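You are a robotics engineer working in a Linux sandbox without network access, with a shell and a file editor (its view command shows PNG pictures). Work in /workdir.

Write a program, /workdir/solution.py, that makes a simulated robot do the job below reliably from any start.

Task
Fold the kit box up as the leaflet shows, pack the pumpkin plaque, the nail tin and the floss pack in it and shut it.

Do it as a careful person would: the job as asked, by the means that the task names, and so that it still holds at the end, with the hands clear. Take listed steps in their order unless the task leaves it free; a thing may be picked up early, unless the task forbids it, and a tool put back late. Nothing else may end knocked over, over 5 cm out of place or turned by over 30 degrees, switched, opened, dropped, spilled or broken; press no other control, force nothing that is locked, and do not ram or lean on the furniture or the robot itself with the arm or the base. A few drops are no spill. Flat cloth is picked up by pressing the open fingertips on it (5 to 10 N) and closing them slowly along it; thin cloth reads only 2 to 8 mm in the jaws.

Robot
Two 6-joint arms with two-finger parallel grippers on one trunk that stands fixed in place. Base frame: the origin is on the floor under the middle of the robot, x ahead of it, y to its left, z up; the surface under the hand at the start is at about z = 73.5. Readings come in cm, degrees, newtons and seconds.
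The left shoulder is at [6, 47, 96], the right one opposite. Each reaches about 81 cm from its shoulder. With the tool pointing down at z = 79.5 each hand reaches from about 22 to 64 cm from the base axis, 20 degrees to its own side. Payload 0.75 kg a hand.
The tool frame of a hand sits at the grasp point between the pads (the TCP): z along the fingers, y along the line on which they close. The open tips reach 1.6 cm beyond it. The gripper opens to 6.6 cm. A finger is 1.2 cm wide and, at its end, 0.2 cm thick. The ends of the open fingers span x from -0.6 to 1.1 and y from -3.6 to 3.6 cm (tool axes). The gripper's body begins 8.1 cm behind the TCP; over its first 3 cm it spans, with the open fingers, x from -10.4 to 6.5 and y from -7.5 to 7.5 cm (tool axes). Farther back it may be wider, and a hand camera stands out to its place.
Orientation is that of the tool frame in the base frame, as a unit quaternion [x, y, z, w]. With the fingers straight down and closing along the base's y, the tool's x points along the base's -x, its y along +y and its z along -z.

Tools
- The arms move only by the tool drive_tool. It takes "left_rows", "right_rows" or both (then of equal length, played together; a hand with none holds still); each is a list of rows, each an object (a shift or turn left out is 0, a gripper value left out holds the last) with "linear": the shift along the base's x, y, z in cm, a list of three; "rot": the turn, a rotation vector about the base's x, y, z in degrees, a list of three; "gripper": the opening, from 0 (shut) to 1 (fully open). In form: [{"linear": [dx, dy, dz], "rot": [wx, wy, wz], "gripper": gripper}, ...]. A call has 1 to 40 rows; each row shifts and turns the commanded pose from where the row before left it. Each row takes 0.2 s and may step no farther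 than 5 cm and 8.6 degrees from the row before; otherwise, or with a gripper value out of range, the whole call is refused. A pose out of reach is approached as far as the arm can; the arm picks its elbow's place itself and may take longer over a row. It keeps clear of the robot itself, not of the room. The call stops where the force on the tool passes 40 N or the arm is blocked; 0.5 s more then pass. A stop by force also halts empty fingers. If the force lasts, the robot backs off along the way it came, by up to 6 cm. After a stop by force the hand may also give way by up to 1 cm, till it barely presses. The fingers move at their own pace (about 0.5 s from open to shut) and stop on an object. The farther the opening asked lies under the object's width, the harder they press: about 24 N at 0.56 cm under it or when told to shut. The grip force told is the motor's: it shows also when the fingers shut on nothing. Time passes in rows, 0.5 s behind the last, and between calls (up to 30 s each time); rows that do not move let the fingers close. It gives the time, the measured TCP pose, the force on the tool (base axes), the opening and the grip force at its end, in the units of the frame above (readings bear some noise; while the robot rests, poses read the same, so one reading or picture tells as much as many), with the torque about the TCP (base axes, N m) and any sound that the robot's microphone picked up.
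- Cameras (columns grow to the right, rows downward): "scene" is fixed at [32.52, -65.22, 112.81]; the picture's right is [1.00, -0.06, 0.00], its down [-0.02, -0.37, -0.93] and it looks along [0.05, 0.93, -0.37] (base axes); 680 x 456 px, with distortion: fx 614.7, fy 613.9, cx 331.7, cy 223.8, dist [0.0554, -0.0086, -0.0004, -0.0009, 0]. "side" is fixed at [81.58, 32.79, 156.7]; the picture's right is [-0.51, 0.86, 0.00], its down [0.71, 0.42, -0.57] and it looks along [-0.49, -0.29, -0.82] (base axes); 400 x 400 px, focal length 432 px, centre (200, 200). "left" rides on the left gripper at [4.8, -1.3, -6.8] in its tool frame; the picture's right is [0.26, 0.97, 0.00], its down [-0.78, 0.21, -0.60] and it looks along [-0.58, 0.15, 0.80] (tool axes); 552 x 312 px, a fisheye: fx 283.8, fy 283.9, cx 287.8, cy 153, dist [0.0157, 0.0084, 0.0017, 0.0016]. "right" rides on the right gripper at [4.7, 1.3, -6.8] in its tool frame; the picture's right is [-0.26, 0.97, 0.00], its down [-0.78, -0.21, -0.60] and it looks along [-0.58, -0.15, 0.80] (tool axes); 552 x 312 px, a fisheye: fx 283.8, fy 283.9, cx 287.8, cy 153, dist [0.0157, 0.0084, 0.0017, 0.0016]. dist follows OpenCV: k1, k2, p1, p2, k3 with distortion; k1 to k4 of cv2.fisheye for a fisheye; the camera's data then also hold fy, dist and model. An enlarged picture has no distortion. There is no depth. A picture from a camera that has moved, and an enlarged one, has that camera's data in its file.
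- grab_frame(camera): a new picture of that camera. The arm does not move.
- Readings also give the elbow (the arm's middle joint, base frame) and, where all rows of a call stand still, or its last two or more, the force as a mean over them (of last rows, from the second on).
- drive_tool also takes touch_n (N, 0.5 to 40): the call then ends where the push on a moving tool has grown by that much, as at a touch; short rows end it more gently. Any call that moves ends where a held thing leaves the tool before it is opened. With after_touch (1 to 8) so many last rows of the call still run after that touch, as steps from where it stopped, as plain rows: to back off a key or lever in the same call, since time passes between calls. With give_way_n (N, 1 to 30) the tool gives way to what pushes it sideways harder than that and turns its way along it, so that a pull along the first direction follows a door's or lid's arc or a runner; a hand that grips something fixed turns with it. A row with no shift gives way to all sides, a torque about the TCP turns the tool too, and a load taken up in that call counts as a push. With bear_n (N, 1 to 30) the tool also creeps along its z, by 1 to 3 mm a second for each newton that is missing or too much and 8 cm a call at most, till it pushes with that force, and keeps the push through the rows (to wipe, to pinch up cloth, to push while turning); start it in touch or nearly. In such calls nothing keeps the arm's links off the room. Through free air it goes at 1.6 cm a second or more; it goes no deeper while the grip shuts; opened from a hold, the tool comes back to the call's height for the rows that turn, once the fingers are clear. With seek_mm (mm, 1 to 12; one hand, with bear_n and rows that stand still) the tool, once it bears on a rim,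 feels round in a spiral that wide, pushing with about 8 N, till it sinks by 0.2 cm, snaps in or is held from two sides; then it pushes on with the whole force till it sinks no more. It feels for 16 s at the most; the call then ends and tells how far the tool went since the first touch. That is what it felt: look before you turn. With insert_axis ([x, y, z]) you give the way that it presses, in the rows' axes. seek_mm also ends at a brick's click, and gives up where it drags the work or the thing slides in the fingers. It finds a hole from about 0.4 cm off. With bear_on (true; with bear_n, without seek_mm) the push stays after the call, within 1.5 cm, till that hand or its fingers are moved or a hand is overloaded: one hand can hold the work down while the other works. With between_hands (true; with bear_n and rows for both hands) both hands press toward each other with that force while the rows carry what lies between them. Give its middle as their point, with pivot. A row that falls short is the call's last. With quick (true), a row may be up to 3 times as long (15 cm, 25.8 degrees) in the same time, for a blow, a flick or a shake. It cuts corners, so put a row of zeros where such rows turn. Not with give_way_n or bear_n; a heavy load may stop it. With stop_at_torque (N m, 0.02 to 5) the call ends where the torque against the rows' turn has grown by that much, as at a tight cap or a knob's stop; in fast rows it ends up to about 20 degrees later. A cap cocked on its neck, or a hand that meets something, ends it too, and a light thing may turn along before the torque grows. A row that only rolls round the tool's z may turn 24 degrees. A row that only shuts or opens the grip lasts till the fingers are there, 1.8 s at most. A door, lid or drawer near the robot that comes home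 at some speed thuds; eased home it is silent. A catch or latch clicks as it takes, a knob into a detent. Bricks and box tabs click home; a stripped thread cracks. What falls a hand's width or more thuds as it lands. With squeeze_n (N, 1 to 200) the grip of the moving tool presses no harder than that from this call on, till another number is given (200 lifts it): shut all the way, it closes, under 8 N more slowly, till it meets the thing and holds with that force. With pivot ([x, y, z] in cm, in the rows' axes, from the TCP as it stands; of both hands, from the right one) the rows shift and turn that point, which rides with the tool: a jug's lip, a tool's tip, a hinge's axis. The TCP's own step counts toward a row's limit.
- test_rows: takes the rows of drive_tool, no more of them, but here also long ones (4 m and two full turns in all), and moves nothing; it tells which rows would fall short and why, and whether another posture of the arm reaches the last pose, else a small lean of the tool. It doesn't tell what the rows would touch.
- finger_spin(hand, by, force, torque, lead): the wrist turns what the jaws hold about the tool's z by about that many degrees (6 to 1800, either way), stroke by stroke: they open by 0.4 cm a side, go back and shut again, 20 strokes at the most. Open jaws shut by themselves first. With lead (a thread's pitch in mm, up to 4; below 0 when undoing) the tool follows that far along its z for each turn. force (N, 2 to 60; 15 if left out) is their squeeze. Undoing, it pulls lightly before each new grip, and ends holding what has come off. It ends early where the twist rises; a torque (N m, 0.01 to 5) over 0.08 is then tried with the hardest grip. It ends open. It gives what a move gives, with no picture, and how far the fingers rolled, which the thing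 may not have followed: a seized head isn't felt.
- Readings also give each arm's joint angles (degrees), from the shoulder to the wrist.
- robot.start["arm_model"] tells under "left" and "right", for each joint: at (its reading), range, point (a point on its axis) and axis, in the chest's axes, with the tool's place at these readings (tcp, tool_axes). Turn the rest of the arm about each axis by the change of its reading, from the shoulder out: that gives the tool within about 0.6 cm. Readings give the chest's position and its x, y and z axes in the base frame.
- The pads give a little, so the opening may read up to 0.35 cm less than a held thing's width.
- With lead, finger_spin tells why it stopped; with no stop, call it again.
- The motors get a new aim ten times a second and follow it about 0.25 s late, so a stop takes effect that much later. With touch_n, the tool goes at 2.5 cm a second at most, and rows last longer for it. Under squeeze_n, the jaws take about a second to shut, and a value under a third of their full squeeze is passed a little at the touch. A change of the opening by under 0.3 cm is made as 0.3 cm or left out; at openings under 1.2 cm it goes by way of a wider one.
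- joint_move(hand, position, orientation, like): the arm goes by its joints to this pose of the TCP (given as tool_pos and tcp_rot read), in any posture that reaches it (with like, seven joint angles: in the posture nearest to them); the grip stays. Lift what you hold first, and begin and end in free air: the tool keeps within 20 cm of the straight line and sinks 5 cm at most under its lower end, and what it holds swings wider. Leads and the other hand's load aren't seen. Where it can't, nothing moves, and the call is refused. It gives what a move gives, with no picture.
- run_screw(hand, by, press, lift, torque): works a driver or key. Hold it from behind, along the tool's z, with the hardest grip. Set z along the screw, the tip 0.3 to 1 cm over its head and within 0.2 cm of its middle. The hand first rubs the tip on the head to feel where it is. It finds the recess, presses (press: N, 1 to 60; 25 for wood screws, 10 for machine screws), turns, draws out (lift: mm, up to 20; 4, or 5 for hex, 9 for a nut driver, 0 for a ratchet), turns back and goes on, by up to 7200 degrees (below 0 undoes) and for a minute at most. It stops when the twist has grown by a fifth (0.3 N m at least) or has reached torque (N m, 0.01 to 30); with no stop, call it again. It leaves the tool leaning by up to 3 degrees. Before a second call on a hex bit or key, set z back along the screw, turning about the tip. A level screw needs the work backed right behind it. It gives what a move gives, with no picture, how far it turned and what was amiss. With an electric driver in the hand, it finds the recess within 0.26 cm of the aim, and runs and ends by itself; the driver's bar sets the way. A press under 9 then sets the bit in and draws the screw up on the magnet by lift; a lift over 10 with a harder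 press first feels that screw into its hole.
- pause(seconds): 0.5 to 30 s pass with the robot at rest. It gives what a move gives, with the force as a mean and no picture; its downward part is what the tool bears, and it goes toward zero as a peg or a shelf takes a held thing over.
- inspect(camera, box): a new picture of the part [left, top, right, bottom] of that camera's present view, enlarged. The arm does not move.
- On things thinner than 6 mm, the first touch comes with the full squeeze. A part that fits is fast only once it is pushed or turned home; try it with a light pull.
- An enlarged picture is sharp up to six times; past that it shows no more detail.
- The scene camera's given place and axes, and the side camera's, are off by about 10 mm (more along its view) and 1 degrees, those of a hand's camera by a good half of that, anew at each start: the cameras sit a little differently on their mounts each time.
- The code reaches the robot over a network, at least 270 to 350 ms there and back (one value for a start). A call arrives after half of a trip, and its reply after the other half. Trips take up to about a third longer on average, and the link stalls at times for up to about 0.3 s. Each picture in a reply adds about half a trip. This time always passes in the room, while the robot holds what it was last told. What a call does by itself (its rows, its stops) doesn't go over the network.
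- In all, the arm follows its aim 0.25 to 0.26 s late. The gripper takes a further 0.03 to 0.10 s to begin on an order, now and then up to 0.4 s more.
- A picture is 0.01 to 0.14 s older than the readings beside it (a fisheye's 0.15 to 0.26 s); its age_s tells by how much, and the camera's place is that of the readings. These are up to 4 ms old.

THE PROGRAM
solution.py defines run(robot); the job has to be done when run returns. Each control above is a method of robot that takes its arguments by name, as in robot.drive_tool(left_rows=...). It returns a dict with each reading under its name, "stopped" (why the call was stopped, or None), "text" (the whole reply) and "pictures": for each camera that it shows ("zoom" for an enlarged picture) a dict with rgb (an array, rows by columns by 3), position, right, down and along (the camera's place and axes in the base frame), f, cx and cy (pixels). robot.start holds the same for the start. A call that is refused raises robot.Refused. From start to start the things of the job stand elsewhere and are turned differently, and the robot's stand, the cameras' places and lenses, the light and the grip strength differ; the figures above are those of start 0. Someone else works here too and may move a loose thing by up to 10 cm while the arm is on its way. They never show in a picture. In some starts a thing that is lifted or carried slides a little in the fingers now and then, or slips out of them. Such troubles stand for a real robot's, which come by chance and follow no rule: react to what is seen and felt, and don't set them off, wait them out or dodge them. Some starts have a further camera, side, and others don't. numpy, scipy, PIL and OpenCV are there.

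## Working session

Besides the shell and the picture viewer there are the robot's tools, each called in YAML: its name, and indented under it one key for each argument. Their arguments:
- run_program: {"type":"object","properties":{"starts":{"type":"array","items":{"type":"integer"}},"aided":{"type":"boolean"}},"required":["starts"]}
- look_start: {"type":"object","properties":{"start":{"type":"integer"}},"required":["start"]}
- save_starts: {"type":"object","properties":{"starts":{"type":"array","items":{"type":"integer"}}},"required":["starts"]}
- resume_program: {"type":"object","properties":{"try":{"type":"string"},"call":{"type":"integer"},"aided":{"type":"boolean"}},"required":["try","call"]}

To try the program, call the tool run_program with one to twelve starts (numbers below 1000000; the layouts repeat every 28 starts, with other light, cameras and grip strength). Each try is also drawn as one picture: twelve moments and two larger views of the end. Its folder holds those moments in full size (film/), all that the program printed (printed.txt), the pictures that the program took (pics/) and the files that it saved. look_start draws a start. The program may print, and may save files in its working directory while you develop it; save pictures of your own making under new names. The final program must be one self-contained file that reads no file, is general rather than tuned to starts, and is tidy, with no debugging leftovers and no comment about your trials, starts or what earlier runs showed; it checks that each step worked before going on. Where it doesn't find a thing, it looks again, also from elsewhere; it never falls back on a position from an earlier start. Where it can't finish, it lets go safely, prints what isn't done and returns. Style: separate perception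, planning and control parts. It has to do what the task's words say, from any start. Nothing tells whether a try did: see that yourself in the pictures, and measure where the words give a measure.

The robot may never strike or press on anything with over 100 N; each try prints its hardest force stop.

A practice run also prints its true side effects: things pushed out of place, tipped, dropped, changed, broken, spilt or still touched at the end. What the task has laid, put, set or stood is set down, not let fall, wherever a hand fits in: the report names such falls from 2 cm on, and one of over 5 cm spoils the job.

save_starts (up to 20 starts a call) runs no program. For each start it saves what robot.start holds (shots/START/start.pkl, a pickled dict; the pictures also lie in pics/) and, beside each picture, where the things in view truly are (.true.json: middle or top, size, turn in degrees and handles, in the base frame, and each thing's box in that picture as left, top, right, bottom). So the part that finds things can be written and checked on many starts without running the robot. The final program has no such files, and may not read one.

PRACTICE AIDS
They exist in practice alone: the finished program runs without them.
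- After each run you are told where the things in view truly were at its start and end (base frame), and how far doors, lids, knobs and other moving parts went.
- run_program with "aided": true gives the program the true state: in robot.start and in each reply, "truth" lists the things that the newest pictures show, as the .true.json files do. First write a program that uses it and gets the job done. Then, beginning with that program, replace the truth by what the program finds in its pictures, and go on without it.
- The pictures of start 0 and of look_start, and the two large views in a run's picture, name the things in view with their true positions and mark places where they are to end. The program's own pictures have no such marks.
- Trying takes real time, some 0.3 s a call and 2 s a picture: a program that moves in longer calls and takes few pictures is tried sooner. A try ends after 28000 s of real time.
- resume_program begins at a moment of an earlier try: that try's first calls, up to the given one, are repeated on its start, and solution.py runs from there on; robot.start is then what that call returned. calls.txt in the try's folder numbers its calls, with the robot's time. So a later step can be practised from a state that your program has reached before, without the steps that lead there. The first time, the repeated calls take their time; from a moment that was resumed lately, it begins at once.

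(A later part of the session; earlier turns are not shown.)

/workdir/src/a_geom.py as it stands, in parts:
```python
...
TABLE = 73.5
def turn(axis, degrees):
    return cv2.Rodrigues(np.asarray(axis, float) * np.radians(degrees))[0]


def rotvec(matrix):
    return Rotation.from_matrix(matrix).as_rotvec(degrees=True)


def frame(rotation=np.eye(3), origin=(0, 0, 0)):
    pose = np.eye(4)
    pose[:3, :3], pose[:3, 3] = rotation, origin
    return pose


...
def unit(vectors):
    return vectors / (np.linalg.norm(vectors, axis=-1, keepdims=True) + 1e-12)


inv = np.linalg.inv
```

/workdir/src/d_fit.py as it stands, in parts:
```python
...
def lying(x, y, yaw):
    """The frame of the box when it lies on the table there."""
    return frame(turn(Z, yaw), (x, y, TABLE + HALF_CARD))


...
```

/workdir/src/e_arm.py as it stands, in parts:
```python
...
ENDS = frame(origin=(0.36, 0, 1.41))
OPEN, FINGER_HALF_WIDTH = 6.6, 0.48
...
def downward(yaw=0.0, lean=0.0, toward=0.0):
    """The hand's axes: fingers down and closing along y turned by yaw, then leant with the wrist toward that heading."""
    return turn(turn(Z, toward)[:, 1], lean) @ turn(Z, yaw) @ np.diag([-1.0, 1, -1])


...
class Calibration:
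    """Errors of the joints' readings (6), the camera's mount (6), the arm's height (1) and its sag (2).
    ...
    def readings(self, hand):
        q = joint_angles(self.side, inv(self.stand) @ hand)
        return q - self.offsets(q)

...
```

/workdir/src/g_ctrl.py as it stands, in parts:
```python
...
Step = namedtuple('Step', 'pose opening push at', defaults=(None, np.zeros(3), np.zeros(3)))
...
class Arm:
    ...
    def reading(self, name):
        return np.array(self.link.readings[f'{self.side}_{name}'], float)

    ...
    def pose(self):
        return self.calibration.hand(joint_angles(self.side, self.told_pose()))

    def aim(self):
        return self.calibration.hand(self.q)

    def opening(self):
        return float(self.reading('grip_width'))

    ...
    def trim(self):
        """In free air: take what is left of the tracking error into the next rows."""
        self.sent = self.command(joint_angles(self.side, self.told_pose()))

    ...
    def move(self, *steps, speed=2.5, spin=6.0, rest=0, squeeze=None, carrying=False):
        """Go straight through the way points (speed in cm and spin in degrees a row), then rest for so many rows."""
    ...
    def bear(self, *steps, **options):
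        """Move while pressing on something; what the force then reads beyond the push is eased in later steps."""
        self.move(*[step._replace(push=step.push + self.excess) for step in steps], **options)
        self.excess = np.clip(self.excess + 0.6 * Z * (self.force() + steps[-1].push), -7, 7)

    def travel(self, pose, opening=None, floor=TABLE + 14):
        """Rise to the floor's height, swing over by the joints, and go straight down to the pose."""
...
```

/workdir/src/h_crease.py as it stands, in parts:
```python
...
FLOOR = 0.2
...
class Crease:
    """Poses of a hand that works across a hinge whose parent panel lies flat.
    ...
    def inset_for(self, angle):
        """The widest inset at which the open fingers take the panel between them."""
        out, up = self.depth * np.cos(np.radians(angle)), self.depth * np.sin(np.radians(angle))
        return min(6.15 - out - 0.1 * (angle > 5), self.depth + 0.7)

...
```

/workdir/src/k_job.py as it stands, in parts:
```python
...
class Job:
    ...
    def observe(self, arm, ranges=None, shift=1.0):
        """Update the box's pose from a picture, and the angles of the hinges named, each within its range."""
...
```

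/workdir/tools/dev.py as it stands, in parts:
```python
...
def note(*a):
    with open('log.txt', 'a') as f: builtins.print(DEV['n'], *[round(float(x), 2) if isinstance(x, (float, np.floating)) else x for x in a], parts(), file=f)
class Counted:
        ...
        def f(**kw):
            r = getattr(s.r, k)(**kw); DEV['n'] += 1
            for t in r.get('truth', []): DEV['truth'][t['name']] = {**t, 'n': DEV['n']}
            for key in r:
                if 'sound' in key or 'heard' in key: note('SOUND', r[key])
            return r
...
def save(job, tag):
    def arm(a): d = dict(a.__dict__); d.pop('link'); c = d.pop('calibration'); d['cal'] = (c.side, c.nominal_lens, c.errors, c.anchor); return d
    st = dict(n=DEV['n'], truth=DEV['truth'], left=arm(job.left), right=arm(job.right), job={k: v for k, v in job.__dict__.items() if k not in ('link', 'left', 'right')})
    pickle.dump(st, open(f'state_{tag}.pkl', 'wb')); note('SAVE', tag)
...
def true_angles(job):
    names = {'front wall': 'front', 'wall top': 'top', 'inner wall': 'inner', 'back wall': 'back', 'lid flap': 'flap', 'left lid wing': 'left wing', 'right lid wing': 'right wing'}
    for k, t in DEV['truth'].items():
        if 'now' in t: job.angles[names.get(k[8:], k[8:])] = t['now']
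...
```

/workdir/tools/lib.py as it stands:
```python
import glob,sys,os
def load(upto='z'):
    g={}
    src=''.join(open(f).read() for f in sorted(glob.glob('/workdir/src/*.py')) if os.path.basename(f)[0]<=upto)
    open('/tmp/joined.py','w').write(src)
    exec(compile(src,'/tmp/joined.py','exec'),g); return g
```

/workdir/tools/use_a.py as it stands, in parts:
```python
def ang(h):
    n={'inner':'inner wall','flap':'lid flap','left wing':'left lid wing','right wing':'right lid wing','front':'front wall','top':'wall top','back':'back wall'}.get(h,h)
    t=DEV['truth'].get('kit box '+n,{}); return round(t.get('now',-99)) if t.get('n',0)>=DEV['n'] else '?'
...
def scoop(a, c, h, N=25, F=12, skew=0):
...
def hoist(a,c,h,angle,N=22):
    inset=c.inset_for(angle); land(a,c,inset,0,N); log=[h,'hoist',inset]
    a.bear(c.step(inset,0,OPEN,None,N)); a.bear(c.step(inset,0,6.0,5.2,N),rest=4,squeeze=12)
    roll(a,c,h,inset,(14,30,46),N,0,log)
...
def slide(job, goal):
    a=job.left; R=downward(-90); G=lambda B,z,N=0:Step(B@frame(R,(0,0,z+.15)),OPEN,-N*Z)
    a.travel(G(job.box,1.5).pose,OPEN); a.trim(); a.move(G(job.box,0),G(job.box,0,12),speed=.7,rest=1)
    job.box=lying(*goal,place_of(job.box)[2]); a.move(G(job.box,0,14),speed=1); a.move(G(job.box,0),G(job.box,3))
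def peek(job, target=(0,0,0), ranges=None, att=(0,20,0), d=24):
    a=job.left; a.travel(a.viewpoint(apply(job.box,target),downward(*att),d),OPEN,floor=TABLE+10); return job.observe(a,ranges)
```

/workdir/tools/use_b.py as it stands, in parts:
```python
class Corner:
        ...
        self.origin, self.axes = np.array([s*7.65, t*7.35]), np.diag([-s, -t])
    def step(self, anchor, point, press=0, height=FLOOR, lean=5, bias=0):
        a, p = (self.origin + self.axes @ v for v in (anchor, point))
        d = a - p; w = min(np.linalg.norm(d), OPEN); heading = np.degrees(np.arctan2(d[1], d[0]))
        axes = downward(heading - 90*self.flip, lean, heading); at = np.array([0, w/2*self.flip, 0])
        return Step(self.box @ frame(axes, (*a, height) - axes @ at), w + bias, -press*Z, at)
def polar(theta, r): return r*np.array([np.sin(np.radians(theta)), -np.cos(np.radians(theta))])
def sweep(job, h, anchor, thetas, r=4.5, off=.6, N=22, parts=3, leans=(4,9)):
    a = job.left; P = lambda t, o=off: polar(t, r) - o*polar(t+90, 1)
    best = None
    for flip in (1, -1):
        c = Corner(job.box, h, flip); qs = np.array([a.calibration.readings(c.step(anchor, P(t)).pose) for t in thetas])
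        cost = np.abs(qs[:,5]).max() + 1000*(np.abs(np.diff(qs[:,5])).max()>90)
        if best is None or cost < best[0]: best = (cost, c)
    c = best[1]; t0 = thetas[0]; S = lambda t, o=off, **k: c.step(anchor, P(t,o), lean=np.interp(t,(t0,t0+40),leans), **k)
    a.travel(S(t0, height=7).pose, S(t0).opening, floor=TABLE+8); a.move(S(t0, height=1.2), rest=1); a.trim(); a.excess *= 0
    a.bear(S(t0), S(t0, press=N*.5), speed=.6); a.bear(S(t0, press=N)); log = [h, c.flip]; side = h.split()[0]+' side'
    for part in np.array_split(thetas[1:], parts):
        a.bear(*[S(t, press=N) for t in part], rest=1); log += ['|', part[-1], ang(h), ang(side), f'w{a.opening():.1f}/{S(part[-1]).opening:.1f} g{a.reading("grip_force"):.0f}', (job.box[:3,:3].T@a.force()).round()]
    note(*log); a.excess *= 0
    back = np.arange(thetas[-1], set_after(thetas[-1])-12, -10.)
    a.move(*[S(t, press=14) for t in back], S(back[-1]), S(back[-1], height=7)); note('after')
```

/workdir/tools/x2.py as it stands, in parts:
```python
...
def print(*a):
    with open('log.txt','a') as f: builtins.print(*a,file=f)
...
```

```bash
cd /workdir && tools/lg
```

```text
== 042_start16
178 left front ear 1 | 38.0 -1 67 w3.3/3.4 g0 [-4 6 23] | 74.0 -1 67 w3.1/3.2 g0 [-1 1 19] | 110.0 -1 67 w5.8/5.8 g0 [2 -6 18] [34.9,15.9 5 ls=67 rs=76]
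179 after [34.7,16.2 6 ls=67 rs=76]
181 seen [34.88 16.41 6.03] {} 0.85 94 [34.7,16.2 6 ls=67 rs=76]
188 left front ear 1 | 59.54 -1 67 w6.5/6.6 g0 [2 -1 17] | 114.77 -1 67 w2.9/3.0 g0 [-1 -2 22] | 170.0 -1 67 w5.3/5.3 g0 [2 -4 20] [34.8,15.8 6 ls=67 rs=76]
189 after [34.7,16.1 6 ls=67 rs=76]
191 seen [34.78 16.36 6 ] {} 0.95 165 [34.7,16.1 6 ls=67 rs=76]
198 right back ear 1 | 38.0 -1 70 w3.3/3.4 g0 [5 -2 14] | 74.0 -1 70 w3.1/3.2 g0 [1 -1 22] | 110.0 -1 70 w5.7/5.8 g0 [-2 1 24] [34.9,16.6 4 ls=67 rs=70]
199 after [35.0,16.1 4 ls=67 rs=70]
201 seen [35.06 16.55 3.97] {} 0.94 147 [35.0,16.1 4 ls=67 rs=70]
208 right back ear -1 | 59.66 -1 70 w6.6/6.6 g0 [-0 0 20] | 114.83 -1 70 w3.0/3.0 g0 [-1 4 19] | 170.0 -1 70 w5.2/5.3 g0 [-2 4 25] [34.7,16.7 4 ls=67 rs=70]
209 after [35.1,16.3 4 ls=67 rs=70]
211 seen [35.15 16.62 4.35] {} 0.92 148 [35.1,16.3 4 ls=67 rs=70]
218 left back ear 1 | 38.0 -1 65 w3.3/3.4 g0 [-3 2 26] | 74.0 -1 65 w3.1/3.2 g0 [-1 -0 21] | 110.0 -1 65 w5.8/5.8 g0 [-2 1 21] [34.6,16.7 6 ls=65 rs=70]
219 after [34.6,16.4 6 ls=65 rs=70]
221 seen [34.62 16.86 6.02] {} 0.92 180 [34.6,16.4 6 ls=65 rs=70]
228 left back ear 1 | 59.22 -1 65 w6.6/6.6 g0 [-1 -0 20] | 114.61 -1 65 w2.9/3.0 g0 [-5 9 29] | 170.0 -1 65 w5.3/5.3 g0 [2 -1 16] [34.8,16.8 6 ls=65 rs=70]
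229 after [34.8,16.3 6 ls=65 rs=70]
231 seen [34.89 16.65 5.88] {} 0.9 167 [34.8,16.3 6 ls=65 rs=70]
238 right front ear -1 | 38.0 -1 69 w3.3/3.4 g0 [2 -2 17] | 74.0 -1 69 w3.2/3.2 g0 [-2 1 21] | 110.0 -1 69 w5.7/5.8 g0 [2 -4 16] [35.4,16.1 8 ls=65 rs=69]
239 after [35.6,16.5 7 ls=65 rs=69]
241 seen [35.73 16.69 7.51] {} 0.94 97 [35.6,16.5 7 ls=65 rs=69]
248 right front ear -1 | 59.54 -1 69 w6.5/6.6 g0 [3 -2 17] | 114.77 -1 69 w3.0/3.0 g0 [3 -4 19] | 170.0 -1 68 w5.3/5.3 g0 [-3 3 27] [35.5,16.4 7 ls=65 rs=68]
249 after [35.7,16.7 7 ls=65 rs=68]
251 seen [35.77 16.86 7.59] {} 0.95 157 [35.7,16.7 7 ls=65 rs=68]
253 seen [35.82 16.9 7.46] {} 0.94 269 [35.7,16.7 7 ls=65 rs=68]
253 SAVE ears [35.7,16.7 7 ls=65 rs=68]
```

```bash
cd /workdir && python3 - <<'EOF'
s=open('tools/use_b.py').read()
i=s.index('def sweep')
s=s[:i]+'''def sweep(job, h, N=22, parts=4, end_u=1.5):
    a = job.left; side = h.split()[0]+' side'; t0 = job.angles.get(h, 0); n = polar(t0+90, 1)
    start = polar(t0, 5.2) - n*(max(5*np.cos(np.radians(job.angles[side]))*n[0], 0) + .5); anchor = start + OPEN*n
    way = [(start, 2)]
    for t in np.arange(t0-4, 175, 6.):
        p = polar(t, np.interp(t-t0, (0, 30, 100), (5.2, 4.4, 4.0)))
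        if t > t0+60 and (np.linalg.norm(p-anchor) > OPEN or p[0] < end_u): break
        way.append((p, np.interp(t-t0, (0, 30), (3, 9))))
    best = None
    for flip in (1, -1):
        c = Corner(job.box, h, flip); qs = np.array([a.calibration.readings(c.step(anchor, p).pose) for p, _ in way])
        cost = np.abs(qs[:,5]).max() + 1000*(np.abs(np.diff(qs[:,5])).max()>90)
        if best is None or cost < best[0]: best = (cost, c)
    c = best[1]; S = lambda i, **k: c.step(anchor, way[i][0], lean=way[i][1], **k)
    high = c.step(anchor-1.2*n, start-1.2*n, height=6.5, lean=2)
    a.travel(high.pose, OPEN, floor=TABLE+7); a.trim(); a.move(S(0, height=1.2), rest=1); a.trim(); a.excess *= 0
    a.bear(S(0), S(0, press=N*.5), speed=.6); a.bear(S(0, press=N)); log = [h, c.flip, ang(h), ang(side)]
    for part in np.array_split(np.arange(1, len(way)), parts):
        a.bear(*[S(i, press=N) for i in part], rest=1); log += ['|', way[part[-1]][0].round(1), ang(h), ang(side), f'w{a.opening():.1f}/{S(part[-1]).opening:.1f} g{a.reading("grip_force"):.0f}']
    note(*log); a.excess *= 0
    back = range(len(way)-1, 4, -2)
    a.move(*[S(i, press=14) for i in back], S(back[-1]), S(back[-1], height=7))
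'''
open('tools/use_b.py','w').write(s)
EOF
cat > tools/e.py <<'EOF'
def experiment(job):
    true_angles(job)
    for h in('left front ear','right back ear','left back ear','right front ear'):
        a=job.left
        for k in range(3):
            if job.angles.get(h,0)>82: break
            sweep(job,h); true_angles(job)
            a.move(Step(frame(origin=7*Z)@a.aim()),rest=1); job.observe(a); true_angles(job)
    peek(job); save(job,'ears')
EOF
python3 tools/mk.py 041 sides
```

```text
/workdir/runs/041_start16/state_sides.pkl call 171
```

resume_program:
  try: "041_start16"
  call: 171
  aided: true

```text
start 16: the program ran to its end; ended at 680 s after 134 calls; force stops 0; side effects: none; picture: runs/043_start16/film.png
truly, at the start (base frame, cm): kit box middle [35.7, 11.0, 73.6], turned 5.0 degrees; pumpkin plaque middle [47.9, -13.1, 74.3], turned -20.0 degrees; kit box inside top [35.7, 11.2, 73.8], turned 5.0 degrees; nail tin middle [25.0, -16.9, 74.3], turned -88.0 degrees; floss pack middle [33.8, -16.2, 74.3], turned 161.0 degrees; kit box left side middle [25.4, 10.2, 73.6], turned to -0.0 degrees (shut 90.0, open 0.0); kit box front wall middle [36.5, 0.7, 73.6], turned to -0.0 degrees (shut 90.0, open 0.0); kit box back wall middle [34.8, 21.3, 73.6], turned to -0.0 degrees (shut 90.0, open 0.0); string pin middle [30.8, -23.6, 75.9], turned -90.0 degrees; kit box right side middle [46.0, 11.9, 73.6], turned to -0.0 degrees (shut 90.0, open 0.0); string pin middle [26.8, -23.6, 75.9], turned -90.0 degrees; kit box left front ear middle [26.3, -0.1, 73.6], turned to -0.0 degrees (shut 90.0, open 0.0); string pin middle [34.8, -23.6, 75.9], turned -90.0 degrees; kit box wall top middle [36.8, -2.2, 73.6], turned to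 -0.0 degrees (shut 90.0, open 0.0); kit box left back ear middle [24.6, 20.4, 73.6], turned to 0.0 degrees (shut 90.0, open 0.0); string pin middle [38.8, -23.6, 75.9], turned -90.0 degrees
truly, at the end (base frame, cm): kit box middle [28.8, 21.7, 73.7], turned -20.0 degrees; pumpkin plaque middle [47.9, -13.1, 74.3], turned -20.0 degrees; kit box inside top [28.9, 21.9, 73.8], turned -20.0 degrees; nail tin middle [25.0, -16.9, 74.3], turned -88.0 degrees; floss pack middle [33.8, -16.2, 74.3], turned 161.0 degrees; kit box right side middle [36.6, 18.9, 76.2], turned to 76.5 degrees (shut 90.0, open 0.0); kit box right front ear middle [33.1, 9.2, 76.2], turned to -1.2 degrees (shut 90.0, open 0.0); kit box left front ear middle [20.9, 16.6, 77.1], turned to 85.2 degrees (shut 90.0, open 0.0); kit box right back ear middle [39.3, 28.7, 76.4], turned to 17.7 degrees (shut 90.0, open 0.0); kit box front wall middle [25.2, 12.1, 73.7], turned to -0.2 degrees (shut 90.0, open 0.0); kit box left side middle [20.9, 24.7, 76.2], turned to 72.6 degrees (shut 90.0, open 0.0); kit box wall top middle [24.2, 9.3, 73.7], turned to 0.6 degrees (shut 90.0, open 0.0); kit box back wall middle [32.4, 31.4, 73.6], turned to 0.0 degrees (shut 90.0, open 0.0); kit box inner wall middle [23.2, 6.5, 73.7], turned to 0.1 degrees (shut 90.0, open 0.0); kit box left back ear middle [24.4, 34.3, 76.2], turned to -1.1 degrees (shut 90.0, open 0.0); string pin middle [34.8, -28.4, 75.9], turned -90.0 degrees
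truly, parts that move: kit box left side turns from 90 (shut) to 0 (open) degrees: -0 at the start, -0 to 106.9 on the way, 72.6 at the end; kit box front wall turns from 90 (shut) to 0 (open) degrees: -0 at the start, -15 to 0.5 on the way, -0.2 at the end; kit box back wall turns from 90 (shut) to 0 (open) degrees: -0 at the start, -11.3 to 2.1 on the way, 0 at the end; kit box right side turns from 90 (shut) to 0 (open) degrees: -0 at the start, -0 to 103.6 on the way, 76.5 at the end; kit box left front ear turns from 90 (shut) to 0 (open) degrees: -0 at the start, -0 to 159.7 on the way, 85.2 at the end; kit box wall top turns from 90 (shut) to 0 (open) degrees: -0 at the start, -0 to 9 on the way, 0.6 at the end; kit box left back ear turns from 90 (shut) to 0 (open) degrees: 0 at the start, -1.3 to 0 on the way, -1.1 at the end; kit box right front ear turns from 90 (shut) to 0 (open) degrees: -0.8 at the start, -1.5 to -0.7 on the way, -1.2 at the end
```

```bash
cd /workdir && tools/lg
```

```text
== 043_start16
179 left front ear 1 0 71 | [1.6 -4.4] 33 91 w2.9/3.0 g0 | [3.3 -2.8] 43 105 w2.7/2.7 g1 | [4.1 -0.7] 44 107 w4.3/4.5 g0 | [3.9 1 ] 43 104 w5.9/6.2 g0 [37.4,18.0 0 t3 ls=104 fw=-12 bw=2 rs=76 lfe=43 wt=5 iw=4]
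182 seen [37.76 18.97 3.37] {} 0.53 57 [38.2,19.1 1 ls=72 bw=2? rs=76 lfe=23]
190 left front ear 1 23 72 | [3.2 -3.4] 58 78 w3.2/3.2 g0 | [4.1 -1.3] 95 83 w2.8/2.8 g0 | [4 0.9] 116 77 w4.5/4.5 g0 | [3.2 2.4] 130 68 w6.1/6.2 g0 [38.0,18.9 1 ls=68 rs=76 lfe=130]
193 seen [38.07 19.26 1.37] {} 0.91 115 [38.0,19.1 1 ls=63 rs=76 lfe=69]
201 left front ear 1 69 63 | [4.8 -0.6] 95 64 w4.1/4.2 g0 | [4.2 1.3] 119 66 w3.1/3.2 g0 | [3.2 2.8] 142 64 w3.5/3.6 g0 | [1.7 3.7] 160 60 w5.0/5.1 g0 [38.0,18.7 1 ls=60 rs=76 lfe=160]
204 seen [37.98 19.22 0.7 ] {} 0.88 166 [37.9,19.0 0 ls=60 rs=76 lfe=86]
212 right back ear 1 -1 76 | [1.5 -4.4] 32 92 w3.4/3.4 g0 | [3.2 -2.8] 40 102 w2.8/2.9 g2 | [4 -0.8] 43 104 w4.4/4.6 g0 | [3.9 0.9] 42 101 w5.9/6.3 g0 [34.0,19.1 -12 t2 ls=60 bw=-9 rs=101 lfe=86? rbe=42 l=7]
215 seen [37.45 18.06 -1.85] {} 0.15 20 [31.7,18.4 -16 ls=60? rs=77 lfe=86? rbe=22]
223 right back ear -1 22 77 | [3.1 -3.5] 22 77 w3.5/3.6 g0 | [4.1 -1.3] 36 95 w3.1/3.0 g0 | [4 0.8] 34 96 w4.5/4.6 g0 | [3.2 2.3] 22 90 w6.3/6.3 g0 [30.4,19.9 -23 ls=60 rs=90 lfe=86? rbe=22]
226 seen [37.09 17.88 -1.28] {} 0.03 6 [29.6,20.2 -23 ls=63 rs=77 lfe=86? rbe=19]
234 right back ear -1 19 77 | [2.9 -3.6] 19 77 w3.5/3.5 g0 | [4 -1.5] 28 93 w3.0/3.0 g0 | [4.1 0.7] 22 95 w4.5/4.6 g0 | [3.3 2.2] 22 83 w6.2/6.3 g0 [29.4,20.8 -24 ls=67 rs=83 lfe=85 rbe=22]
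237 seen [36.74 18.04 0.22] {} 0.02 3 [29.1,21.0 -24 ls=70 rs=77 lfe=85? rbe=18]
245 left back ear 1 -1 70 | [1.5 -4.4] -1 75 w2.8/2.9 g0 | [3.2 -2.8] -1 75 w2.6/2.7 g0 | [4 -0.8] -1 73 w4.5/4.5 g0 | [3.8 1.3] -1 73 w6.6/6.6 g0 [29.0,21.4 -22 ls=73 rs=77 lfe=85 rbe=18]
248 seen [35.96 18.41 -1.55] {} 0.09 17 [28.9,21.3 -23 ls=72 rs=77 lfe=85 rbe=18]
256 left back ear 1 -1 72 | [1.5 -4.4] -1 77 w3.0/3.1 g0 | [3.2 -2.8] -1 76 w2.8/2.8 g0 | [4 -0.8] -1 73 w4.5/4.5 g0 | [3.9 0.9] -1 73 w6.2/6.2 g0 [28.9,21.6 -21 ls=73 rs=77 lfe=85 rbe=18]
259 seen [35.64 18.83 -1.34] {} 0.13 26 [29.0,21.3 -22 ls=72 rs=77 lfe=85 rbe=18]
267 left back ear 1 -1 72 | [1.5 -4.4] -1 77 w3.0/3.1 g0 | [3.2 -2.8] -1 77 w2.8/2.8 g0 | [4 -0.8] -1 74 w4.5/4.5 g0 | [3.9 0.9] -1 73 w6.1/6.2 g0 [28.7,21.7 -20 ls=73 rs=76 lfe=85 rbe=18]
270 seen [35.56 19.33 0.27] {} 0.12 23 [28.8,21.7 -20 ls=73 rs=76 lfe=85 rbe=18]
278 right front ear -1 -1 76 | [1.5 -4.4] -1 76 w3.3/3.4 g0 | [3.2 -2.8] -1 76 w3.0/2.9 g0 | [4 -0.8] -1 76 w4.5/4.6 g0 | [3.9 0.9] -1 76 w6.1/6.3 g0 [28.8,21.7 -20 ls=73 rs=76 lfe=85 rbe=18]
281 seen [35.65 19.33 0.69] {} 0.01 1 [28.8,21.7 -20 ls=73? rs=76 lfe=85 rbe=18]
289 right front ear -1 -1 76 | [1.5 -4.4] -1 76 w3.4/3.4 g0 | [3.2 -2.8] -1 76 w3.0/2.9 g0 | [4 -0.8] -1 76 w4.5/4.6 g0 | [3.9 0.9] -1 76 w6.2/6.3 g0 [28.8,21.7 -20 ls=73 rs=76 lfe=85 rbe=18]
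292 seen [35.62 19.33 0.57] {} 0.01 1 [28.8,21.7 -20 ls=73? rs=76 lfe=85 rbe=18]
300 right front ear -1 -1 76 | [1.5 -4.4] -1 76 w3.4/3.4 g0 | [3.2 -2.8] -1 76 w3.0/2.9 g0 | [4 -0.8] -1 76 w4.5/4.6 g0 | [3.9 0.9] -1 76 w6.2/6.3 g0 [28.8,21.7 -20 ls=73 rs=76 lfe=85 rbe=18]
303 seen [35.6 19.33 0.46] {} 0.01 1 [28.8,21.7 -20 ls=73? rs=76 lfe=85 rbe=18]
305 seen [34.72 20.77 -1.3 ] {} 0.1 27 [28.8,21.7 -20 ls=73 rs=76 lfe=85 rbe=18]
305 SAVE ears [28.8,21.7 -20 ls=73 rs=76 lfe=85 rbe=18]
```

```bash
cd /workdir && python3 - <<'EOF'
s=open('tools/use_b.py').read()
s=s.replace("def step(self, anchor, point, press=0, height=FLOOR, lean=5, bias=0):","def step(self, anchor, point, press=0, height=FLOOR, lean=5, bias=0, tilt=0):")
s=s.replace("axes = downward(heading - 90*self.flip, lean, heading); at = np.array([0, w/2*self.flip, 0])",
"""way = np.r_[unit(d), 0]; hand = np.linalg.det(self.axes)
        axes = turn(way, tilt*hand) @ downward(heading - 90*self.flip, lean, heading); at = np.array([0, w/2*self.flip, 0])
        height = height + FINGER_HALF_WIDTH*np.sin(np.radians(abs(tilt)))""")
s=s.replace("way = [(start, 2)]","tilt = lambda t: np.interp(t, (55, 95), (22, 0)) if t0 < 30 else 0\n    way = [(start, 2, tilt(t0)*.5)]")
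s=s.replace("way.append((p, np.interp(t-t0, (0, 30), (3, 9))))","way.append((p, np.interp(t-t0, (0, 30), (3, 6 if t0 < 30 else 9)), tilt(t)*np.interp(t-t0, (-4, 14), (.6, 1))))")
s=s.replace("for p, _ in way]","for p, *_ in way]").replace("lean=way[i][1], **k","lean=way[i][1], tilt=way[i][2], **k").replace("height=6.5, lean=2)","height=6.5, lean=2, tilt=way[0][2])")
s=s.replace("""    back = range(len(way)-1, 4, -2)
    a.move(*[S(i, press=14) for i in back], S(back[-1]), S(back[-1], height=7))""","""    back = list(range(len(way)-1, 1, -2))+[1]
    a.move(*[S(i, press=14) for i in back], S(1)); note('back'); a.move(S(1, height=7))""")
open('tools/use_b.py','w').write(s)
s=open('tools/e.py').read()
s=s.replace("job.observe(a); true_angles(job)","f=job.observe(a); true_angles(job); assert f.share>.7")
open('tools/e.py','w').write(s)
EOF
python3 - <<'EOF'
import sys; sys.path.insert(0,'/workdir/tools')
from lib import *
g=load(); exec(open('/workdir/tools/use_b.py').read(),g); globals().update(g)
for ear in ('left front ear','right front ear','left back ear'):
    c=Corner(np.eye(4),ear,1); s=c.step(np.array([4.6,-5.2]),np.array([-2,-5.2]),tilt=20,lean=0); print(ear,(-s.pose[:3,2]).round(2))
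EOF
python3 tools/mk.py 041 sides
```

```text
left front ear [-0.   -0.34  0.94]
right front ear [-0.   -0.34  0.94]
left back ear [-0.    0.34  0.94]
/workdir/runs/041_start16/state_sides.pkl call 171
```

resume_program:
  try: "041_start16"
  call: 171
  aided: true

```text
start 16: the program ran to its end; ended at 490 s after 52 calls; force stops 0; side effects: kit lid is still touched; picture: runs/044_start16/film.png
truly, at the start (base frame, cm): kit box middle [35.7, 11.0, 73.6], turned 5.0 degrees; pumpkin plaque middle [47.9, -13.1, 74.3], turned -20.0 degrees; kit box inside top [35.7, 11.2, 73.8], turned 5.0 degrees; nail tin middle [25.0, -16.9, 74.3], turned -88.0 degrees; floss pack middle [33.8, -16.2, 74.3], turned 161.0 degrees; kit box left side middle [25.4, 10.2, 73.6], turned to -0.0 degrees (shut 90.0, open 0.0); kit box front wall middle [36.5, 0.7, 73.6], turned to -0.0 degrees (shut 90.0, open 0.0); kit box back wall middle [34.8, 21.3, 73.6], turned to -0.0 degrees (shut 90.0, open 0.0); string pin middle [30.8, -23.6, 75.9], turned -90.0 degrees; kit box right side middle [46.0, 11.9, 73.6], turned to -0.0 degrees (shut 90.0, open 0.0); string pin middle [26.8, -23.6, 75.9], turned -90.0 degrees; kit box left front ear middle [26.3, -0.1, 73.6], turned to -0.0 degrees (shut 90.0, open 0.0); string pin middle [34.8, -23.6, 75.9], turned -90.0 degrees; kit box wall top middle [36.8, -2.2, 73.6], turned to -0.0 degrees (shut 90.0, open 0.0); kit box left back ear middle [24.6, 20.4, 73.6], turned to 0.0 degrees (shut 90.0, open 0.0); string pin middle [38.8, -23.6, 75.9], turned -90.0 degrees
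truly, at the end (base frame, cm): kit box middle [34.8, 16.5, 73.7], turned 8.0 degrees; pumpkin plaque middle [47.9, -13.1, 74.3], turned -20.0 degrees; kit box inside top [34.8, 16.7, 73.8], turned 8.0 degrees; nail tin middle [25.0, -16.9, 74.3], turned -88.0 degrees; floss pack middle [33.8, -16.2, 74.3], turned 161.0 degrees; kit box left back ear middle [24.5, 25.4, 75.9], turned to 0.0 degrees (shut 90.0, open 0.0); kit box back wall middle [33.3, 26.8, 73.6], turned to -0.0 degrees (shut 90.0, open 0.0); kit box left lid wing middle [22.8, 35.5, 73.7], turned to 0.1 degrees (shut 90.0, open 0.0); kit box lid middle [32.0, 36.5, 73.6], turned to 0.0 degrees (shut 90.0, open 0.0); kit box left side middle [25.9, 15.3, 76.0], turned to 60.0 degrees (shut 90.0, open 0.0); kit box right back ear middle [39.9, 24.9, 77.4], turned to 84.9 degrees (shut 90.0, open 0.0); kit box right lid wing middle [41.1, 38.1, 73.7], turned to 0.2 degrees (shut 90.0, open 0.0); kit box lid flap middle [30.7, 45.7, 73.7], turned to 0.0 degrees (shut 90.0, open 0.0); kit box left front ear middle [29.4, 8.1, 77.4], turned to 85.2 degrees (shut 90.0, open 0.0); kit box right side middle [43.6, 17.8, 76.0], turned to 62.5 degrees (shut 90.0, open 0.0); kit box front wall middle [36.2, 6.3, 73.7], turned to 0.0 degrees (shut 90.0, open 0.0)
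truly, parts that move: kit box left side turns from 90 (shut) to 0 (open) degrees: -0 at the start, -0 to 83.7 on the way, 60 at the end; kit box front wall turns from 90 (shut) to 0 (open) degrees: -0 at the start, -0.8 to 0.2 on the way, 0 at the end; kit box back wall turns from 90 (shut) to 0 (open) degrees: -0 at the start, -0.4 to 0.2 on the way, -0 at the end; kit box right side turns from 90 (shut) to 0 (open) degrees: -0 at the start, -0 to 83.5 on the way, 62.5 at the end; kit box left front ear turns from 90 (shut) to 0 (open) degrees: -0 at the start, -0 to 159.2 on the way, 85.2 at the end; kit box wall top turns from 90 (shut) to 0 (open) degrees: -0 at the start, -0 to 0.8 on the way, -0 at the end; kit box left back ear turns from 90 (shut) to 0 (open) degrees: 0 at the start, 0 to 0 on the way, 0 at the end; kit box right front ear turns from 90 (shut) to 0 (open) degrees: -0.8 at the start, -0.8 to -0.7 on the way, -0.7 at the end
```

```bash
cd /workdir && tools/lg
```

```text
== 044_start16
179 left front ear 1 0 71 | [1.6 -4.4] 27 80 w2.9/3.0 g0 | [3.3 -2.8] 64 81 w2.7/2.7 g0 | [4.1 -0.7] 105 84 w4.6/4.5 g0 | [3.9 1 ] 126 78 w6.3/6.2 g1 [35.1,16.4 7 ls=78 rs=76 lfe=126]
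180 back [35.3,16.6 8 ls=63 rs=76 lfe=67]
183 seen [35.42 16.76 8.14] {} 0.96 130 [35.3,16.6 8 ls=63 rs=76 lfe=67]
191 left front ear 1 67 63 | [4.8 -0.8] 93 64 w4.0/4.1 g0 | [4.2 1.1] 116 66 w3.0/3.1 g0 | [3.3 2.6] 139 63 w3.4/3.5 g0 | [1.9 3.6] 159 59 w5.0/5.0 g0 [35.3,16.3 8 ls=59 rs=76 lfe=159]
192 back [35.3,16.8 8 ls=60 rs=76 lfe=86]
195 seen [35.3 17.05 8.2 ] {} 0.96 164 [35.3,16.8 8 ls=60 rs=76 lfe=86]
203 right back ear 1 -1 76 | [1.5 -4.4] 26 82 w3.4/3.4 g0 | [3.2 -2.8] 60 80 w3.0/2.9 g0 | [4 -0.8] 97 84 w4.6/4.6 g1 | [3.9 0.9] 127 82 w6.2/6.3 g1 [35.4,16.9 8 ls=60 rs=82 lfe=86 rbe=127]
204 back [35.1,16.7 8 ls=60 rs=68 lfe=86 rbe=67]
207 seen [35.1 17.09 8.19] {} 1.0 162 [35.1,16.7 8 ls=60 rs=68 lfe=86? rbe=67]
215 right back ear -1 67 68 | [4.8 -0.8] 92 69 w4.2/4.2 g0 | [4.2 1.1] 121 70 w3.3/3.2 g0 | [3.3 2.6] 143 68 w3.6/3.6 g0 | [1.9 3.6] 154 61 w5.0/5.1 g0 [34.8,17.1 8 ls=60 rs=61 lfe=85 rbe=154]
216 back [34.8,16.5 8 ls=60 rs=62 lfe=85 rbe=85]
219 seen [34.9 16.87 8.28] {} 0.99 146 [34.8,16.5 8 ls=60 rs=62 lfe=85 rbe=85]
223 FAIL Trouble("the left hand fell short: row 2 (row 2: the arm would meet the robot's body; short by 0.3 cm and 1.0 degrees)") [('experiment', 922), ('sweep', 910), ('bear', 620), ('move', 600), ('send', 616)] [34.8,16.5 8 ls=6
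```

```bash
cd /workdir
cat > tools/e.py <<'EOF'
def experiment(job):
    true_angles(job); slide(job,(38,17.5)); peek(job)
    for h in('left back ear','right back ear','left front ear','right front ear'):
        a=job.left
        for k in range(3):
            if job.angles.get(h,0)>82: break
            sweep(job,h,parts=2); true_angles(job)
            a.move(Step(frame(origin=7*Z)@a.aim()),rest=1); f=job.observe(a); true_angles(job); assert f.share>.7
    peek(job); save(job,'ears')
    h='inner'; c=Crease(job.box,h,-1); c.depth=4.98
    a.travel(c.step(2,15,OPEN,height=11).pose,OPEN,floor=TABLE+10); job.observe(a)
    for k in range(3):
        c=Crease(job.box,h,-1); c.depth=4.98; angle=job.angles.get(h,0)+job.angles.get('top',0)
        a.move(Step(c.step(c.inset_for(angle),0,OPEN,height=7).pose))
        if angle<3: scoop(a,c,h)
        else: hoist(a,c,h,0)
        true_angles(job); a.move(Step(c.step(2,15,OPEN,height=11).pose),rest=1); job.observe(a); true_angles(job); save(job,f'lift{k}')
EOF
sed -i "s/    return f\"| {ang(h)} u/    return f\"| {ang(h)}{'+'+str(ang('top')) if h=='inner' else ''} u/" tools/use_a.py
sed -i "s/ note('back'); / /" tools/use_b.py
python3 tools/mk.py 041 sides
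```

```text
/workdir/runs/041_start16/state_sides.pkl call 171
```

resume_program:
  try: "041_start16"
  call: 171
  aided: true

```text
start 16: the program ran to its end; ended at 398 s after 12 calls; force stops 0; side effects: kit lid is still touched; kit left back ear is still touched; picture: runs/045_start16/film.png
truly, at the start (base frame, cm): kit box middle [35.7, 11.0, 73.6], turned 5.0 degrees; pumpkin plaque middle [47.9, -13.1, 74.3], turned -20.0 degrees; kit box inside top [35.7, 11.2, 73.8], turned 5.0 degrees; nail tin middle [25.0, -16.9, 74.3], turned -88.0 degrees; floss pack middle [33.8, -16.2, 74.3], turned 161.0 degrees; kit box left side middle [25.4, 10.2, 73.6], turned to -0.0 degrees (shut 90.0, open 0.0); kit box front wall middle [36.5, 0.7, 73.6], turned to -0.0 degrees (shut 90.0, open 0.0); kit box back wall middle [34.8, 21.3, 73.6], turned to -0.0 degrees (shut 90.0, open 0.0); string pin middle [30.8, -23.6, 75.9], turned -90.0 degrees; kit box right side middle [46.0, 11.9, 73.6], turned to -0.0 degrees (shut 90.0, open 0.0); string pin middle [26.8, -23.6, 75.9], turned -90.0 degrees; kit box left front ear middle [26.3, -0.1, 73.6], turned to -0.0 degrees (shut 90.0, open 0.0); string pin middle [34.8, -23.6, 75.9], turned -90.0 degrees; kit box wall top middle [36.8, -2.2, 73.6], turned to -0.0 degrees (shut 90.0, open 0.0); kit box left back ear middle [24.6, 20.4, 73.6], turned to 0.0 degrees (shut 90.0, open 0.0); string pin middle [38.8, -23.6, 75.9], turned -90.0 degrees
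truly, at the end (base frame, cm): kit box middle [36.1, 16.5, 73.7], turned 8.0 degrees; pumpkin plaque middle [47.9, -13.1, 74.3], turned -20.0 degrees; kit box inside top [36.1, 16.7, 73.8], turned 8.0 degrees; nail tin middle [25.0, -16.9, 74.3], turned -88.0 degrees; floss pack middle [33.8, -16.2, 74.3], turned 161.0 degrees; kit box back wall middle [34.6, 26.7, 73.6], turned to -0.1 degrees (shut 90.0, open 0.0); kit box left back ear middle [30.1, 22.9, 76.6], turned to 93.1 degrees (shut 90.0, open 0.0); kit box lid middle [33.3, 36.4, 73.6], turned to 0.1 degrees (shut 90.0, open 0.0); kit box right back ear middle [42.9, 27.8, 76.2], turned to -0.7 degrees (shut 90.0, open 0.0); kit box left lid wing middle [24.1, 35.5, 73.7], turned to 0.2 degrees (shut 90.0, open 0.0); kit box left side middle [28.2, 15.4, 76.3], turned to 83.5 degrees (shut 90.0, open 0.0); kit box right lid wing middle [42.4, 38.1, 73.7], turned to 0.0 degrees (shut 90.0, open 0.0); kit box right side middle [44.3, 17.7, 76.2], turned to 76.4 degrees (shut 90.0, open 0.0); kit box lid flap middle [32.0, 45.7, 73.7], turned to 0.0 degrees (shut 90.0, open 0.0); kit box front wall middle [37.5, 6.3, 73.7], turned to 0.0 degrees (shut 90.0, open 0.0); kit box left front ear middle [29.6, 5.2, 76.3], turned to -0.0 degrees (shut 90.0, open 0.0)
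truly, parts that move: kit box left side turns from 90 (shut) to 0 (open) degrees: -0 at the start, -0 to 87.6 on the way, 83.5 at the end; kit box front wall turns from 90 (shut) to 0 (open) degrees: -0 at the start, -0 to -0 on the way, 0 at the end; kit box back wall turns from 90 (shut) to 0 (open) degrees: -0 at the start, -0.1 to -0 on the way, -0.1 at the end; kit box right side turns from 90 (shut) to 0 (open) degrees: -0 at the start, -0 to 76.5 on the way, 76.4 at the end; kit box left front ear turns from 90 (shut) to 0 (open) degrees: -0 at the start, -0 to -0 on the way, -0 at the end; kit box wall top turns from 90 (shut) to 0 (open) degrees: -0 at the start, -0 to -0 on the way, -0 at the end; kit box left back ear turns from 90 (shut) to 0 (open) degrees: 0 at the start, 0 to 93.1 on the way, 93.1 at the end; kit box right front ear turns from 90 (shut) to 0 (open) degrees: -0.8 at the start, -0.8 to -0.8 on the way, -0.8 at the end
```

```bash
cd /workdir && tools/lg 1 seen
```

```text
== 045_start16
183 FAIL Trouble('the left hand fell short: row 7 (row 7: joint 4 at its end (1 is at the shoulder); short by 0.4 cm and 5.0 degrees)') [('experiment', 922), ('sweep', 912), ('bear', 620), ('move', 600), ('send', 616)] [36.1,16.5 
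```

```bash
cd /workdir && cat tools/use_b.py && python3 - <<'EOF'
import sys,pickle; sys.path.insert(0,'/workdir/tools')
from lib import *
g=load(); exec(open('/workdir/tools/use_b.py').read(),g); globals().update(g)
np.set_printoptions(precision=0,suppress=True)
st=pickle.load(open('/workdir/runs/041_start16/state_sides.pkl','rb')); cal=Calibration(*st['left']['cal']); print(cal.errors.round(1).tolist())
for B in ((36.1,16.5,8),(38,15,8),(39,12,8)):
  c=Corner(lying(*B),'left back ear',1); print(B)
  for t in range(0,101,20):
    print(t,cal.readings(c.step(np.array([4.5,-5.2]),polar(t,4.4),tilt=np.interp(t,(55,95),(22,0))).pose))
print(pickle.load(open('/workdir/shots/16/start.pkl','rb'))['arm_model']['left'])
EOF
```

```text
class Corner:
    def __init__(self, box, ear, flip):
        s, t = np.sign(PANELS[ear].hinge[:2])
        self.box, self.flip = box, flip
        self.origin, self.axes = np.array([s*7.65, t*7.35]), np.diag([-s, -t])
    def step(self, anchor, point, press=0, height=FLOOR, lean=5, bias=0, tilt=0):
        a, p = (self.origin + self.axes @ v for v in (anchor, point))
        d = a - p; w = min(np.linalg.norm(d), OPEN); heading = np.degrees(np.arctan2(d[1], d[0]))
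        way = np.r_[unit(d), 0]; hand = np.linalg.det(self.axes)
        axes = turn(way, tilt*hand) @ downward(heading - 90*self.flip, lean, heading); at = np.array([0, w/2*self.flip, 0])
        height = height + FINGER_HALF_WIDTH*np.sin(np.radians(abs(tilt)))
        return Step(self.box @ frame(axes, (*a, height) - axes @ at), w + bias, -press*Z, at)
def polar(theta, r): return r*np.array([np.sin(np.radians(theta)), -np.cos(np.radians(theta))])
def sweep(job, h, N=22, parts=4, end_u=1.5):
    a = job.left; side = h.split()[0]+' side'; t0 = job.angles.get(h, 0); n = polar(t0+90, 1)
    start = polar(t0, 5.2) - n*(max(5*np.cos(np.radians(job.angles[side]))*n[0], 0) + .5); anchor = start + OPEN*n
    tilt = lambda t: np.interp(t, (55, 95), (22, 0)) if t0 < 30 else 0
    way = [(start, 2, tilt(t0)*.5)]
    for t in np.arange(t0-4, 175, 6.):
        p = polar(t, np.interp(t-t0, (0, 30, 100), (5.2, 4.4, 4.0)))
        if t > t0+60 and (np.linalg.norm(p-anchor) > OPEN or p[0] < end_u): break
        way.append((p, np.interp(t-t0, (0, 30), (3, 6 if t0 < 30 else 9)), tilt(t)*np.interp(t-t0, (-4, 14), (.6, 1))))
    best = None
    for flip in (1, -1):
        c = Corner(job.box, h, flip); qs = np.array([a.calibration.readings(c.step(anchor, p).pose) for p, *_ in way])
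        cost = np.abs(qs[:,5]).max() + 1000*(np.abs(np.diff(qs[:,5])).max()>90)
        if best is None or cost < best[0]: best = (cost, c)
    c = best[1]; S = lambda i, **k: c.step(anchor, way[i][0], lean=way[i][1], tilt=way[i][2], **k)
    high = c.step(anchor-1.2*n, start-1.2*n, height=6.5, lean=2, tilt=way[0][2])
    a.travel(high.pose, OPEN, floor=TABLE+7); a.trim(); a.move(S(0, height=1.2), rest=1); a.trim(); a.excess *= 0
    a.bear(S(0), S(0, press=N*.5), speed=.6); a.bear(S(0, press=N)); log = [h, c.flip, ang(h), ang(side)]
    for part in np.array_split(np.arange(1, len(way)), parts):
        a.bear(*[S(i, press=N) for i in part], rest=1); log += ['|', way[part[-1]][0].round(1), ang(h), ang(side), f'w{a.opening():.1f}/{S(part[-1]).opening:.1f} g{a.reading("grip_force"):.0f}']
    note(*log); a.excess *= 0
    back = list(range(len(way)-1, 1, -2))+[1]
    a.move(*[S(i, press=14) for i in back], S(1)); a.move(S(1, height=7))
[-0.0, 0.1, -0.1, -0.9, 0.2, -0.1, -0.2, 0.3, 0.2, 0.1, -0.2, 0.3, -0.1, 0.1, 0.0]
(36.1, 16.5, 8)
0 [  27.   18.  142.   71.   20. -113.]
20 [  28.   18.  143.   80.   17. -112.]
40 [  35.   17.  145.  137.    7. -135.]
60 [ 43.  18. 141. -74.   8. 111.]
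80 [ 40.  20. 133.  -7.  18.  53.]
100 [ 37.  23. 127.   9.  27.  37.]
(38, 15, 8)
0 [  28.   20.  137.   65.   21. -105.]
20 [  29.   20.  138.   71.   17. -102.]
40 [  36.   19.  140.  113.    5. -111.]
60 [ 43.  20. 136. -56.   9.  93.]
80 [ 40.  22. 128.  -6.  20.  52.]
100 [ 37.  25. 121.   8.  30.  38.]
(39, 12, 8)
0 [ 32.  23. 132.  60.  21. -96.]
20 [ 33.  22. 133.  64.  17. -90.]
40 [ 39.  22. 135.  70.   3. -64.]
60 [ 46.  23. 130. -43.  12.  82.]
80 [ 43.  25. 121.  -6.  24.  55.]
100 [ 40.  28. 115.   7.  33.  41.]
{'at': [52.97, 21.05, 0.0, 69.81, 0.04, 90.2, 52.74], 'range': [[-175.0, 175.0], [-104.0, 70.0], [0.0, 0.0], [2.0, 178.0], [-175.0, 175.0], [-105.0, 126.0], [-175.0, 175.0]], 'point': [[6.0, 47.0, -4.81], [6.0, 47.0, 0.0], [6.0, 47.0, 0.0], [15.84, 33.96, 25.86], [27.88, 17.99, 25.56], [33.9, 10.01, 25.41], [33.78, 10.16, 14.93]], 'axis': [[0.0, 0.0, -1.0], [0.7984, 0.6022, 0.0], [0.0, 0.0, 0.0], [0.7984, 0.6022, 0.0], [-0.6021, 0.7983, 0.0151], [0.7984, 0.6022, -0.0006], [0.0118, -0.0145, 0.9998]], 'slides': [False, False, False, False, False, False, False], 'tcp': [33.67, 10.3, 5.43], 'tool_axes': [[-0.9999, 0.0032, 0.011], [0.0033, 0.9999, 0.0145], [-0.011, 0.0145, -0.9998]]}
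```

```bash
cd /workdir
cat > tools/e.py <<'EOF'
def experiment(job):
    a=job.left; out=[]; a.travel(frame(downward(-45),(40,20,TABLE+14)),OPEN)
    def probe(yaw,lean,toward,y,h):
        rows=[]; cur=a.sent@inv(ENDS)
        for p in [frame(downward(yaw/2-22,lean/2,toward),(40,(20+y)/2,TABLE+12)),frame(downward(yaw,lean,toward),(42,y,TABLE+h))]+[frame(downward(yaw,lean,toward),(42-k*.75,y,TABLE+h)) for k in range(1,37)]:
            p=p@inv(ENDS); rows.append({'linear':(p-cur)[:3,3].tolist(),'rot':rotvec(p[:3,:3]@cur[:3,:3].T).tolist()}); cur=p
        try: r=job.link.robot.test_rows(left_rows=rows); out.append(((yaw,lean,toward,y,h),r['text']))
        except Exception as e: out.append(((yaw,lean,toward,y,h),repr(e)))
    for lean in (0,20,40):
        for yaw in range(-210,91,30): probe(yaw,lean,180,12,.2)
    for y in (0,20,26,30,34,38,42,47,52,58):
        for yaw in (0,-90,-180): probe(yaw,0,180,y,.2)
    for h in (2,4,6,8):
        for yaw in (0,-90,-180): probe(yaw,0,180,12,h)
    for yaw in (0,-90,-180,90):
        for toward in (90,-90,0): probe(yaw,25,toward,12,.2)
    pickle.dump(out,open('probe.pkl','wb')); note(out[0]); note(out[15])
EOF
python3 tools/mk.py
```

```text
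(no output)
```

run_program:
  starts: [16]

```text
start 16: the program ran to its end; ended at 37 s after 90 calls; force stops 0; side effects: none; picture: runs/046_start16/film.png
truly, at the start (base frame, cm): kit box middle [35.7, 11.0, 73.6], turned 5.0 degrees; pumpkin plaque middle [47.9, -13.1, 74.3], turned -20.0 degrees; kit box inside top [35.7, 11.2, 73.8], turned 5.0 degrees; nail tin middle [25.0, -16.9, 74.3], turned -88.0 degrees; floss pack middle [33.8, -16.2, 74.3], turned 161.0 degrees; kit box left side middle [25.4, 10.2, 73.6], turned to -0.0 degrees (shut 90.0, open 0.0); kit box front wall middle [36.5, 0.7, 73.6], turned to -0.0 degrees (shut 90.0, open 0.0); kit box back wall middle [34.8, 21.3, 73.6], turned to -0.0 degrees (shut 90.0, open 0.0); string pin middle [30.8, -23.6, 75.9], turned -90.0 degrees; kit box right side middle [46.0, 11.9, 73.6], turned to -0.0 degrees (shut 90.0, open 0.0); string pin middle [26.8, -23.6, 75.9], turned -90.0 degrees; kit box left front ear middle [26.3, -0.1, 73.6], turned to -0.0 degrees (shut 90.0, open 0.0); string pin middle [34.8, -23.6, 75.9], turned -90.0 degrees; kit box wall top middle [36.8, -2.2, 73.6], turned to -0.0 degrees (shut 90.0, open 0.0); kit box left back ear middle [24.6, 20.4, 73.6], turned to 0.0 degrees (shut 90.0, open 0.0); string pin middle [38.8, -23.6, 75.9], turned -90.0 degrees
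truly, at the end (base frame, cm): kit box middle [35.7, 11.0, 73.6], turned 5.0 degrees; pumpkin plaque middle [47.9, -13.1, 74.3], turned -20.0 degrees; kit box inside top [35.7, 11.2, 73.8], turned 5.0 degrees; nail tin middle [25.0, -16.9, 74.3], turned -88.0 degrees; floss pack middle [33.8, -16.2, 74.3], turned 161.0 degrees; kit box right back ear middle [45.1, 22.1, 73.6], turned to 0.0 degrees (shut 90.0, open 0.0); kit box back wall middle [34.8, 21.3, 73.6], turned to -0.0 degrees (shut 90.0, open 0.0); kit box right side middle [46.0, 11.9, 73.6], turned to -0.0 degrees (shut 90.0, open 0.0); kit box right lid wing middle [43.2, 32.2, 73.6], turned to 0.0 degrees (shut 90.0, open 0.0); kit box lid middle [34.0, 31.1, 73.6], turned to 0.0 degrees (shut 90.0, open 0.0); leaflet middle [60.8, 19.6, 86.8], turned -83.0 degrees; kit box left back ear middle [24.6, 20.4, 73.6], turned to 0.0 degrees (shut 90.0, open 0.0); kit box left side middle [25.4, 10.2, 73.6], turned to -0.0 degrees (shut 90.0, open 0.0); kit box left lid wing middle [24.8, 30.6, 73.6], turned to 0.0 degrees (shut 90.0, open 0.0); kit box right front ear middle [46.8, 1.7, 73.6], turned to -0.0 degrees (shut 90.0, open 0.0); kit box front wall middle [36.5, 0.7, 73.6], turned to -0.0 degrees (shut 90.0, open 0.0)
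truly, parts that move: kit box left side turns from 90 (shut) to 0 (open) degrees: -0 at the start, -0 to -0 on the way, -0 at the end; kit box front wall turns from 90 (shut) to 0 (open) degrees: -0 at the start, -0 to -0 on the way, -0 at the end; kit box back wall turns from 90 (shut) to 0 (open) degrees: -0 at the start, -0 to -0 on the way, -0 at the end; kit box right side turns from 90 (shut) to 0 (open) degrees: -0 at the start, -0 to -0 on the way, -0 at the end; kit box left front ear turns from 90 (shut) to 0 (open) degrees: -0 at the start, -0 to -0 on the way, -0 at the end; kit box wall top turns from 90 (shut) to 0 (open) degrees: -0 at the start, -0 to -0 on the way, -0 at the end; kit box left back ear turns from 90 (shut) to 0 (open) degrees: 0 at the start, 0 to 0 on the way, 0 at the end; kit box right back ear turns from 90 (shut) to 0 (open) degrees: 0 at the start, 0 to 0 on the way, 0 at the end
```

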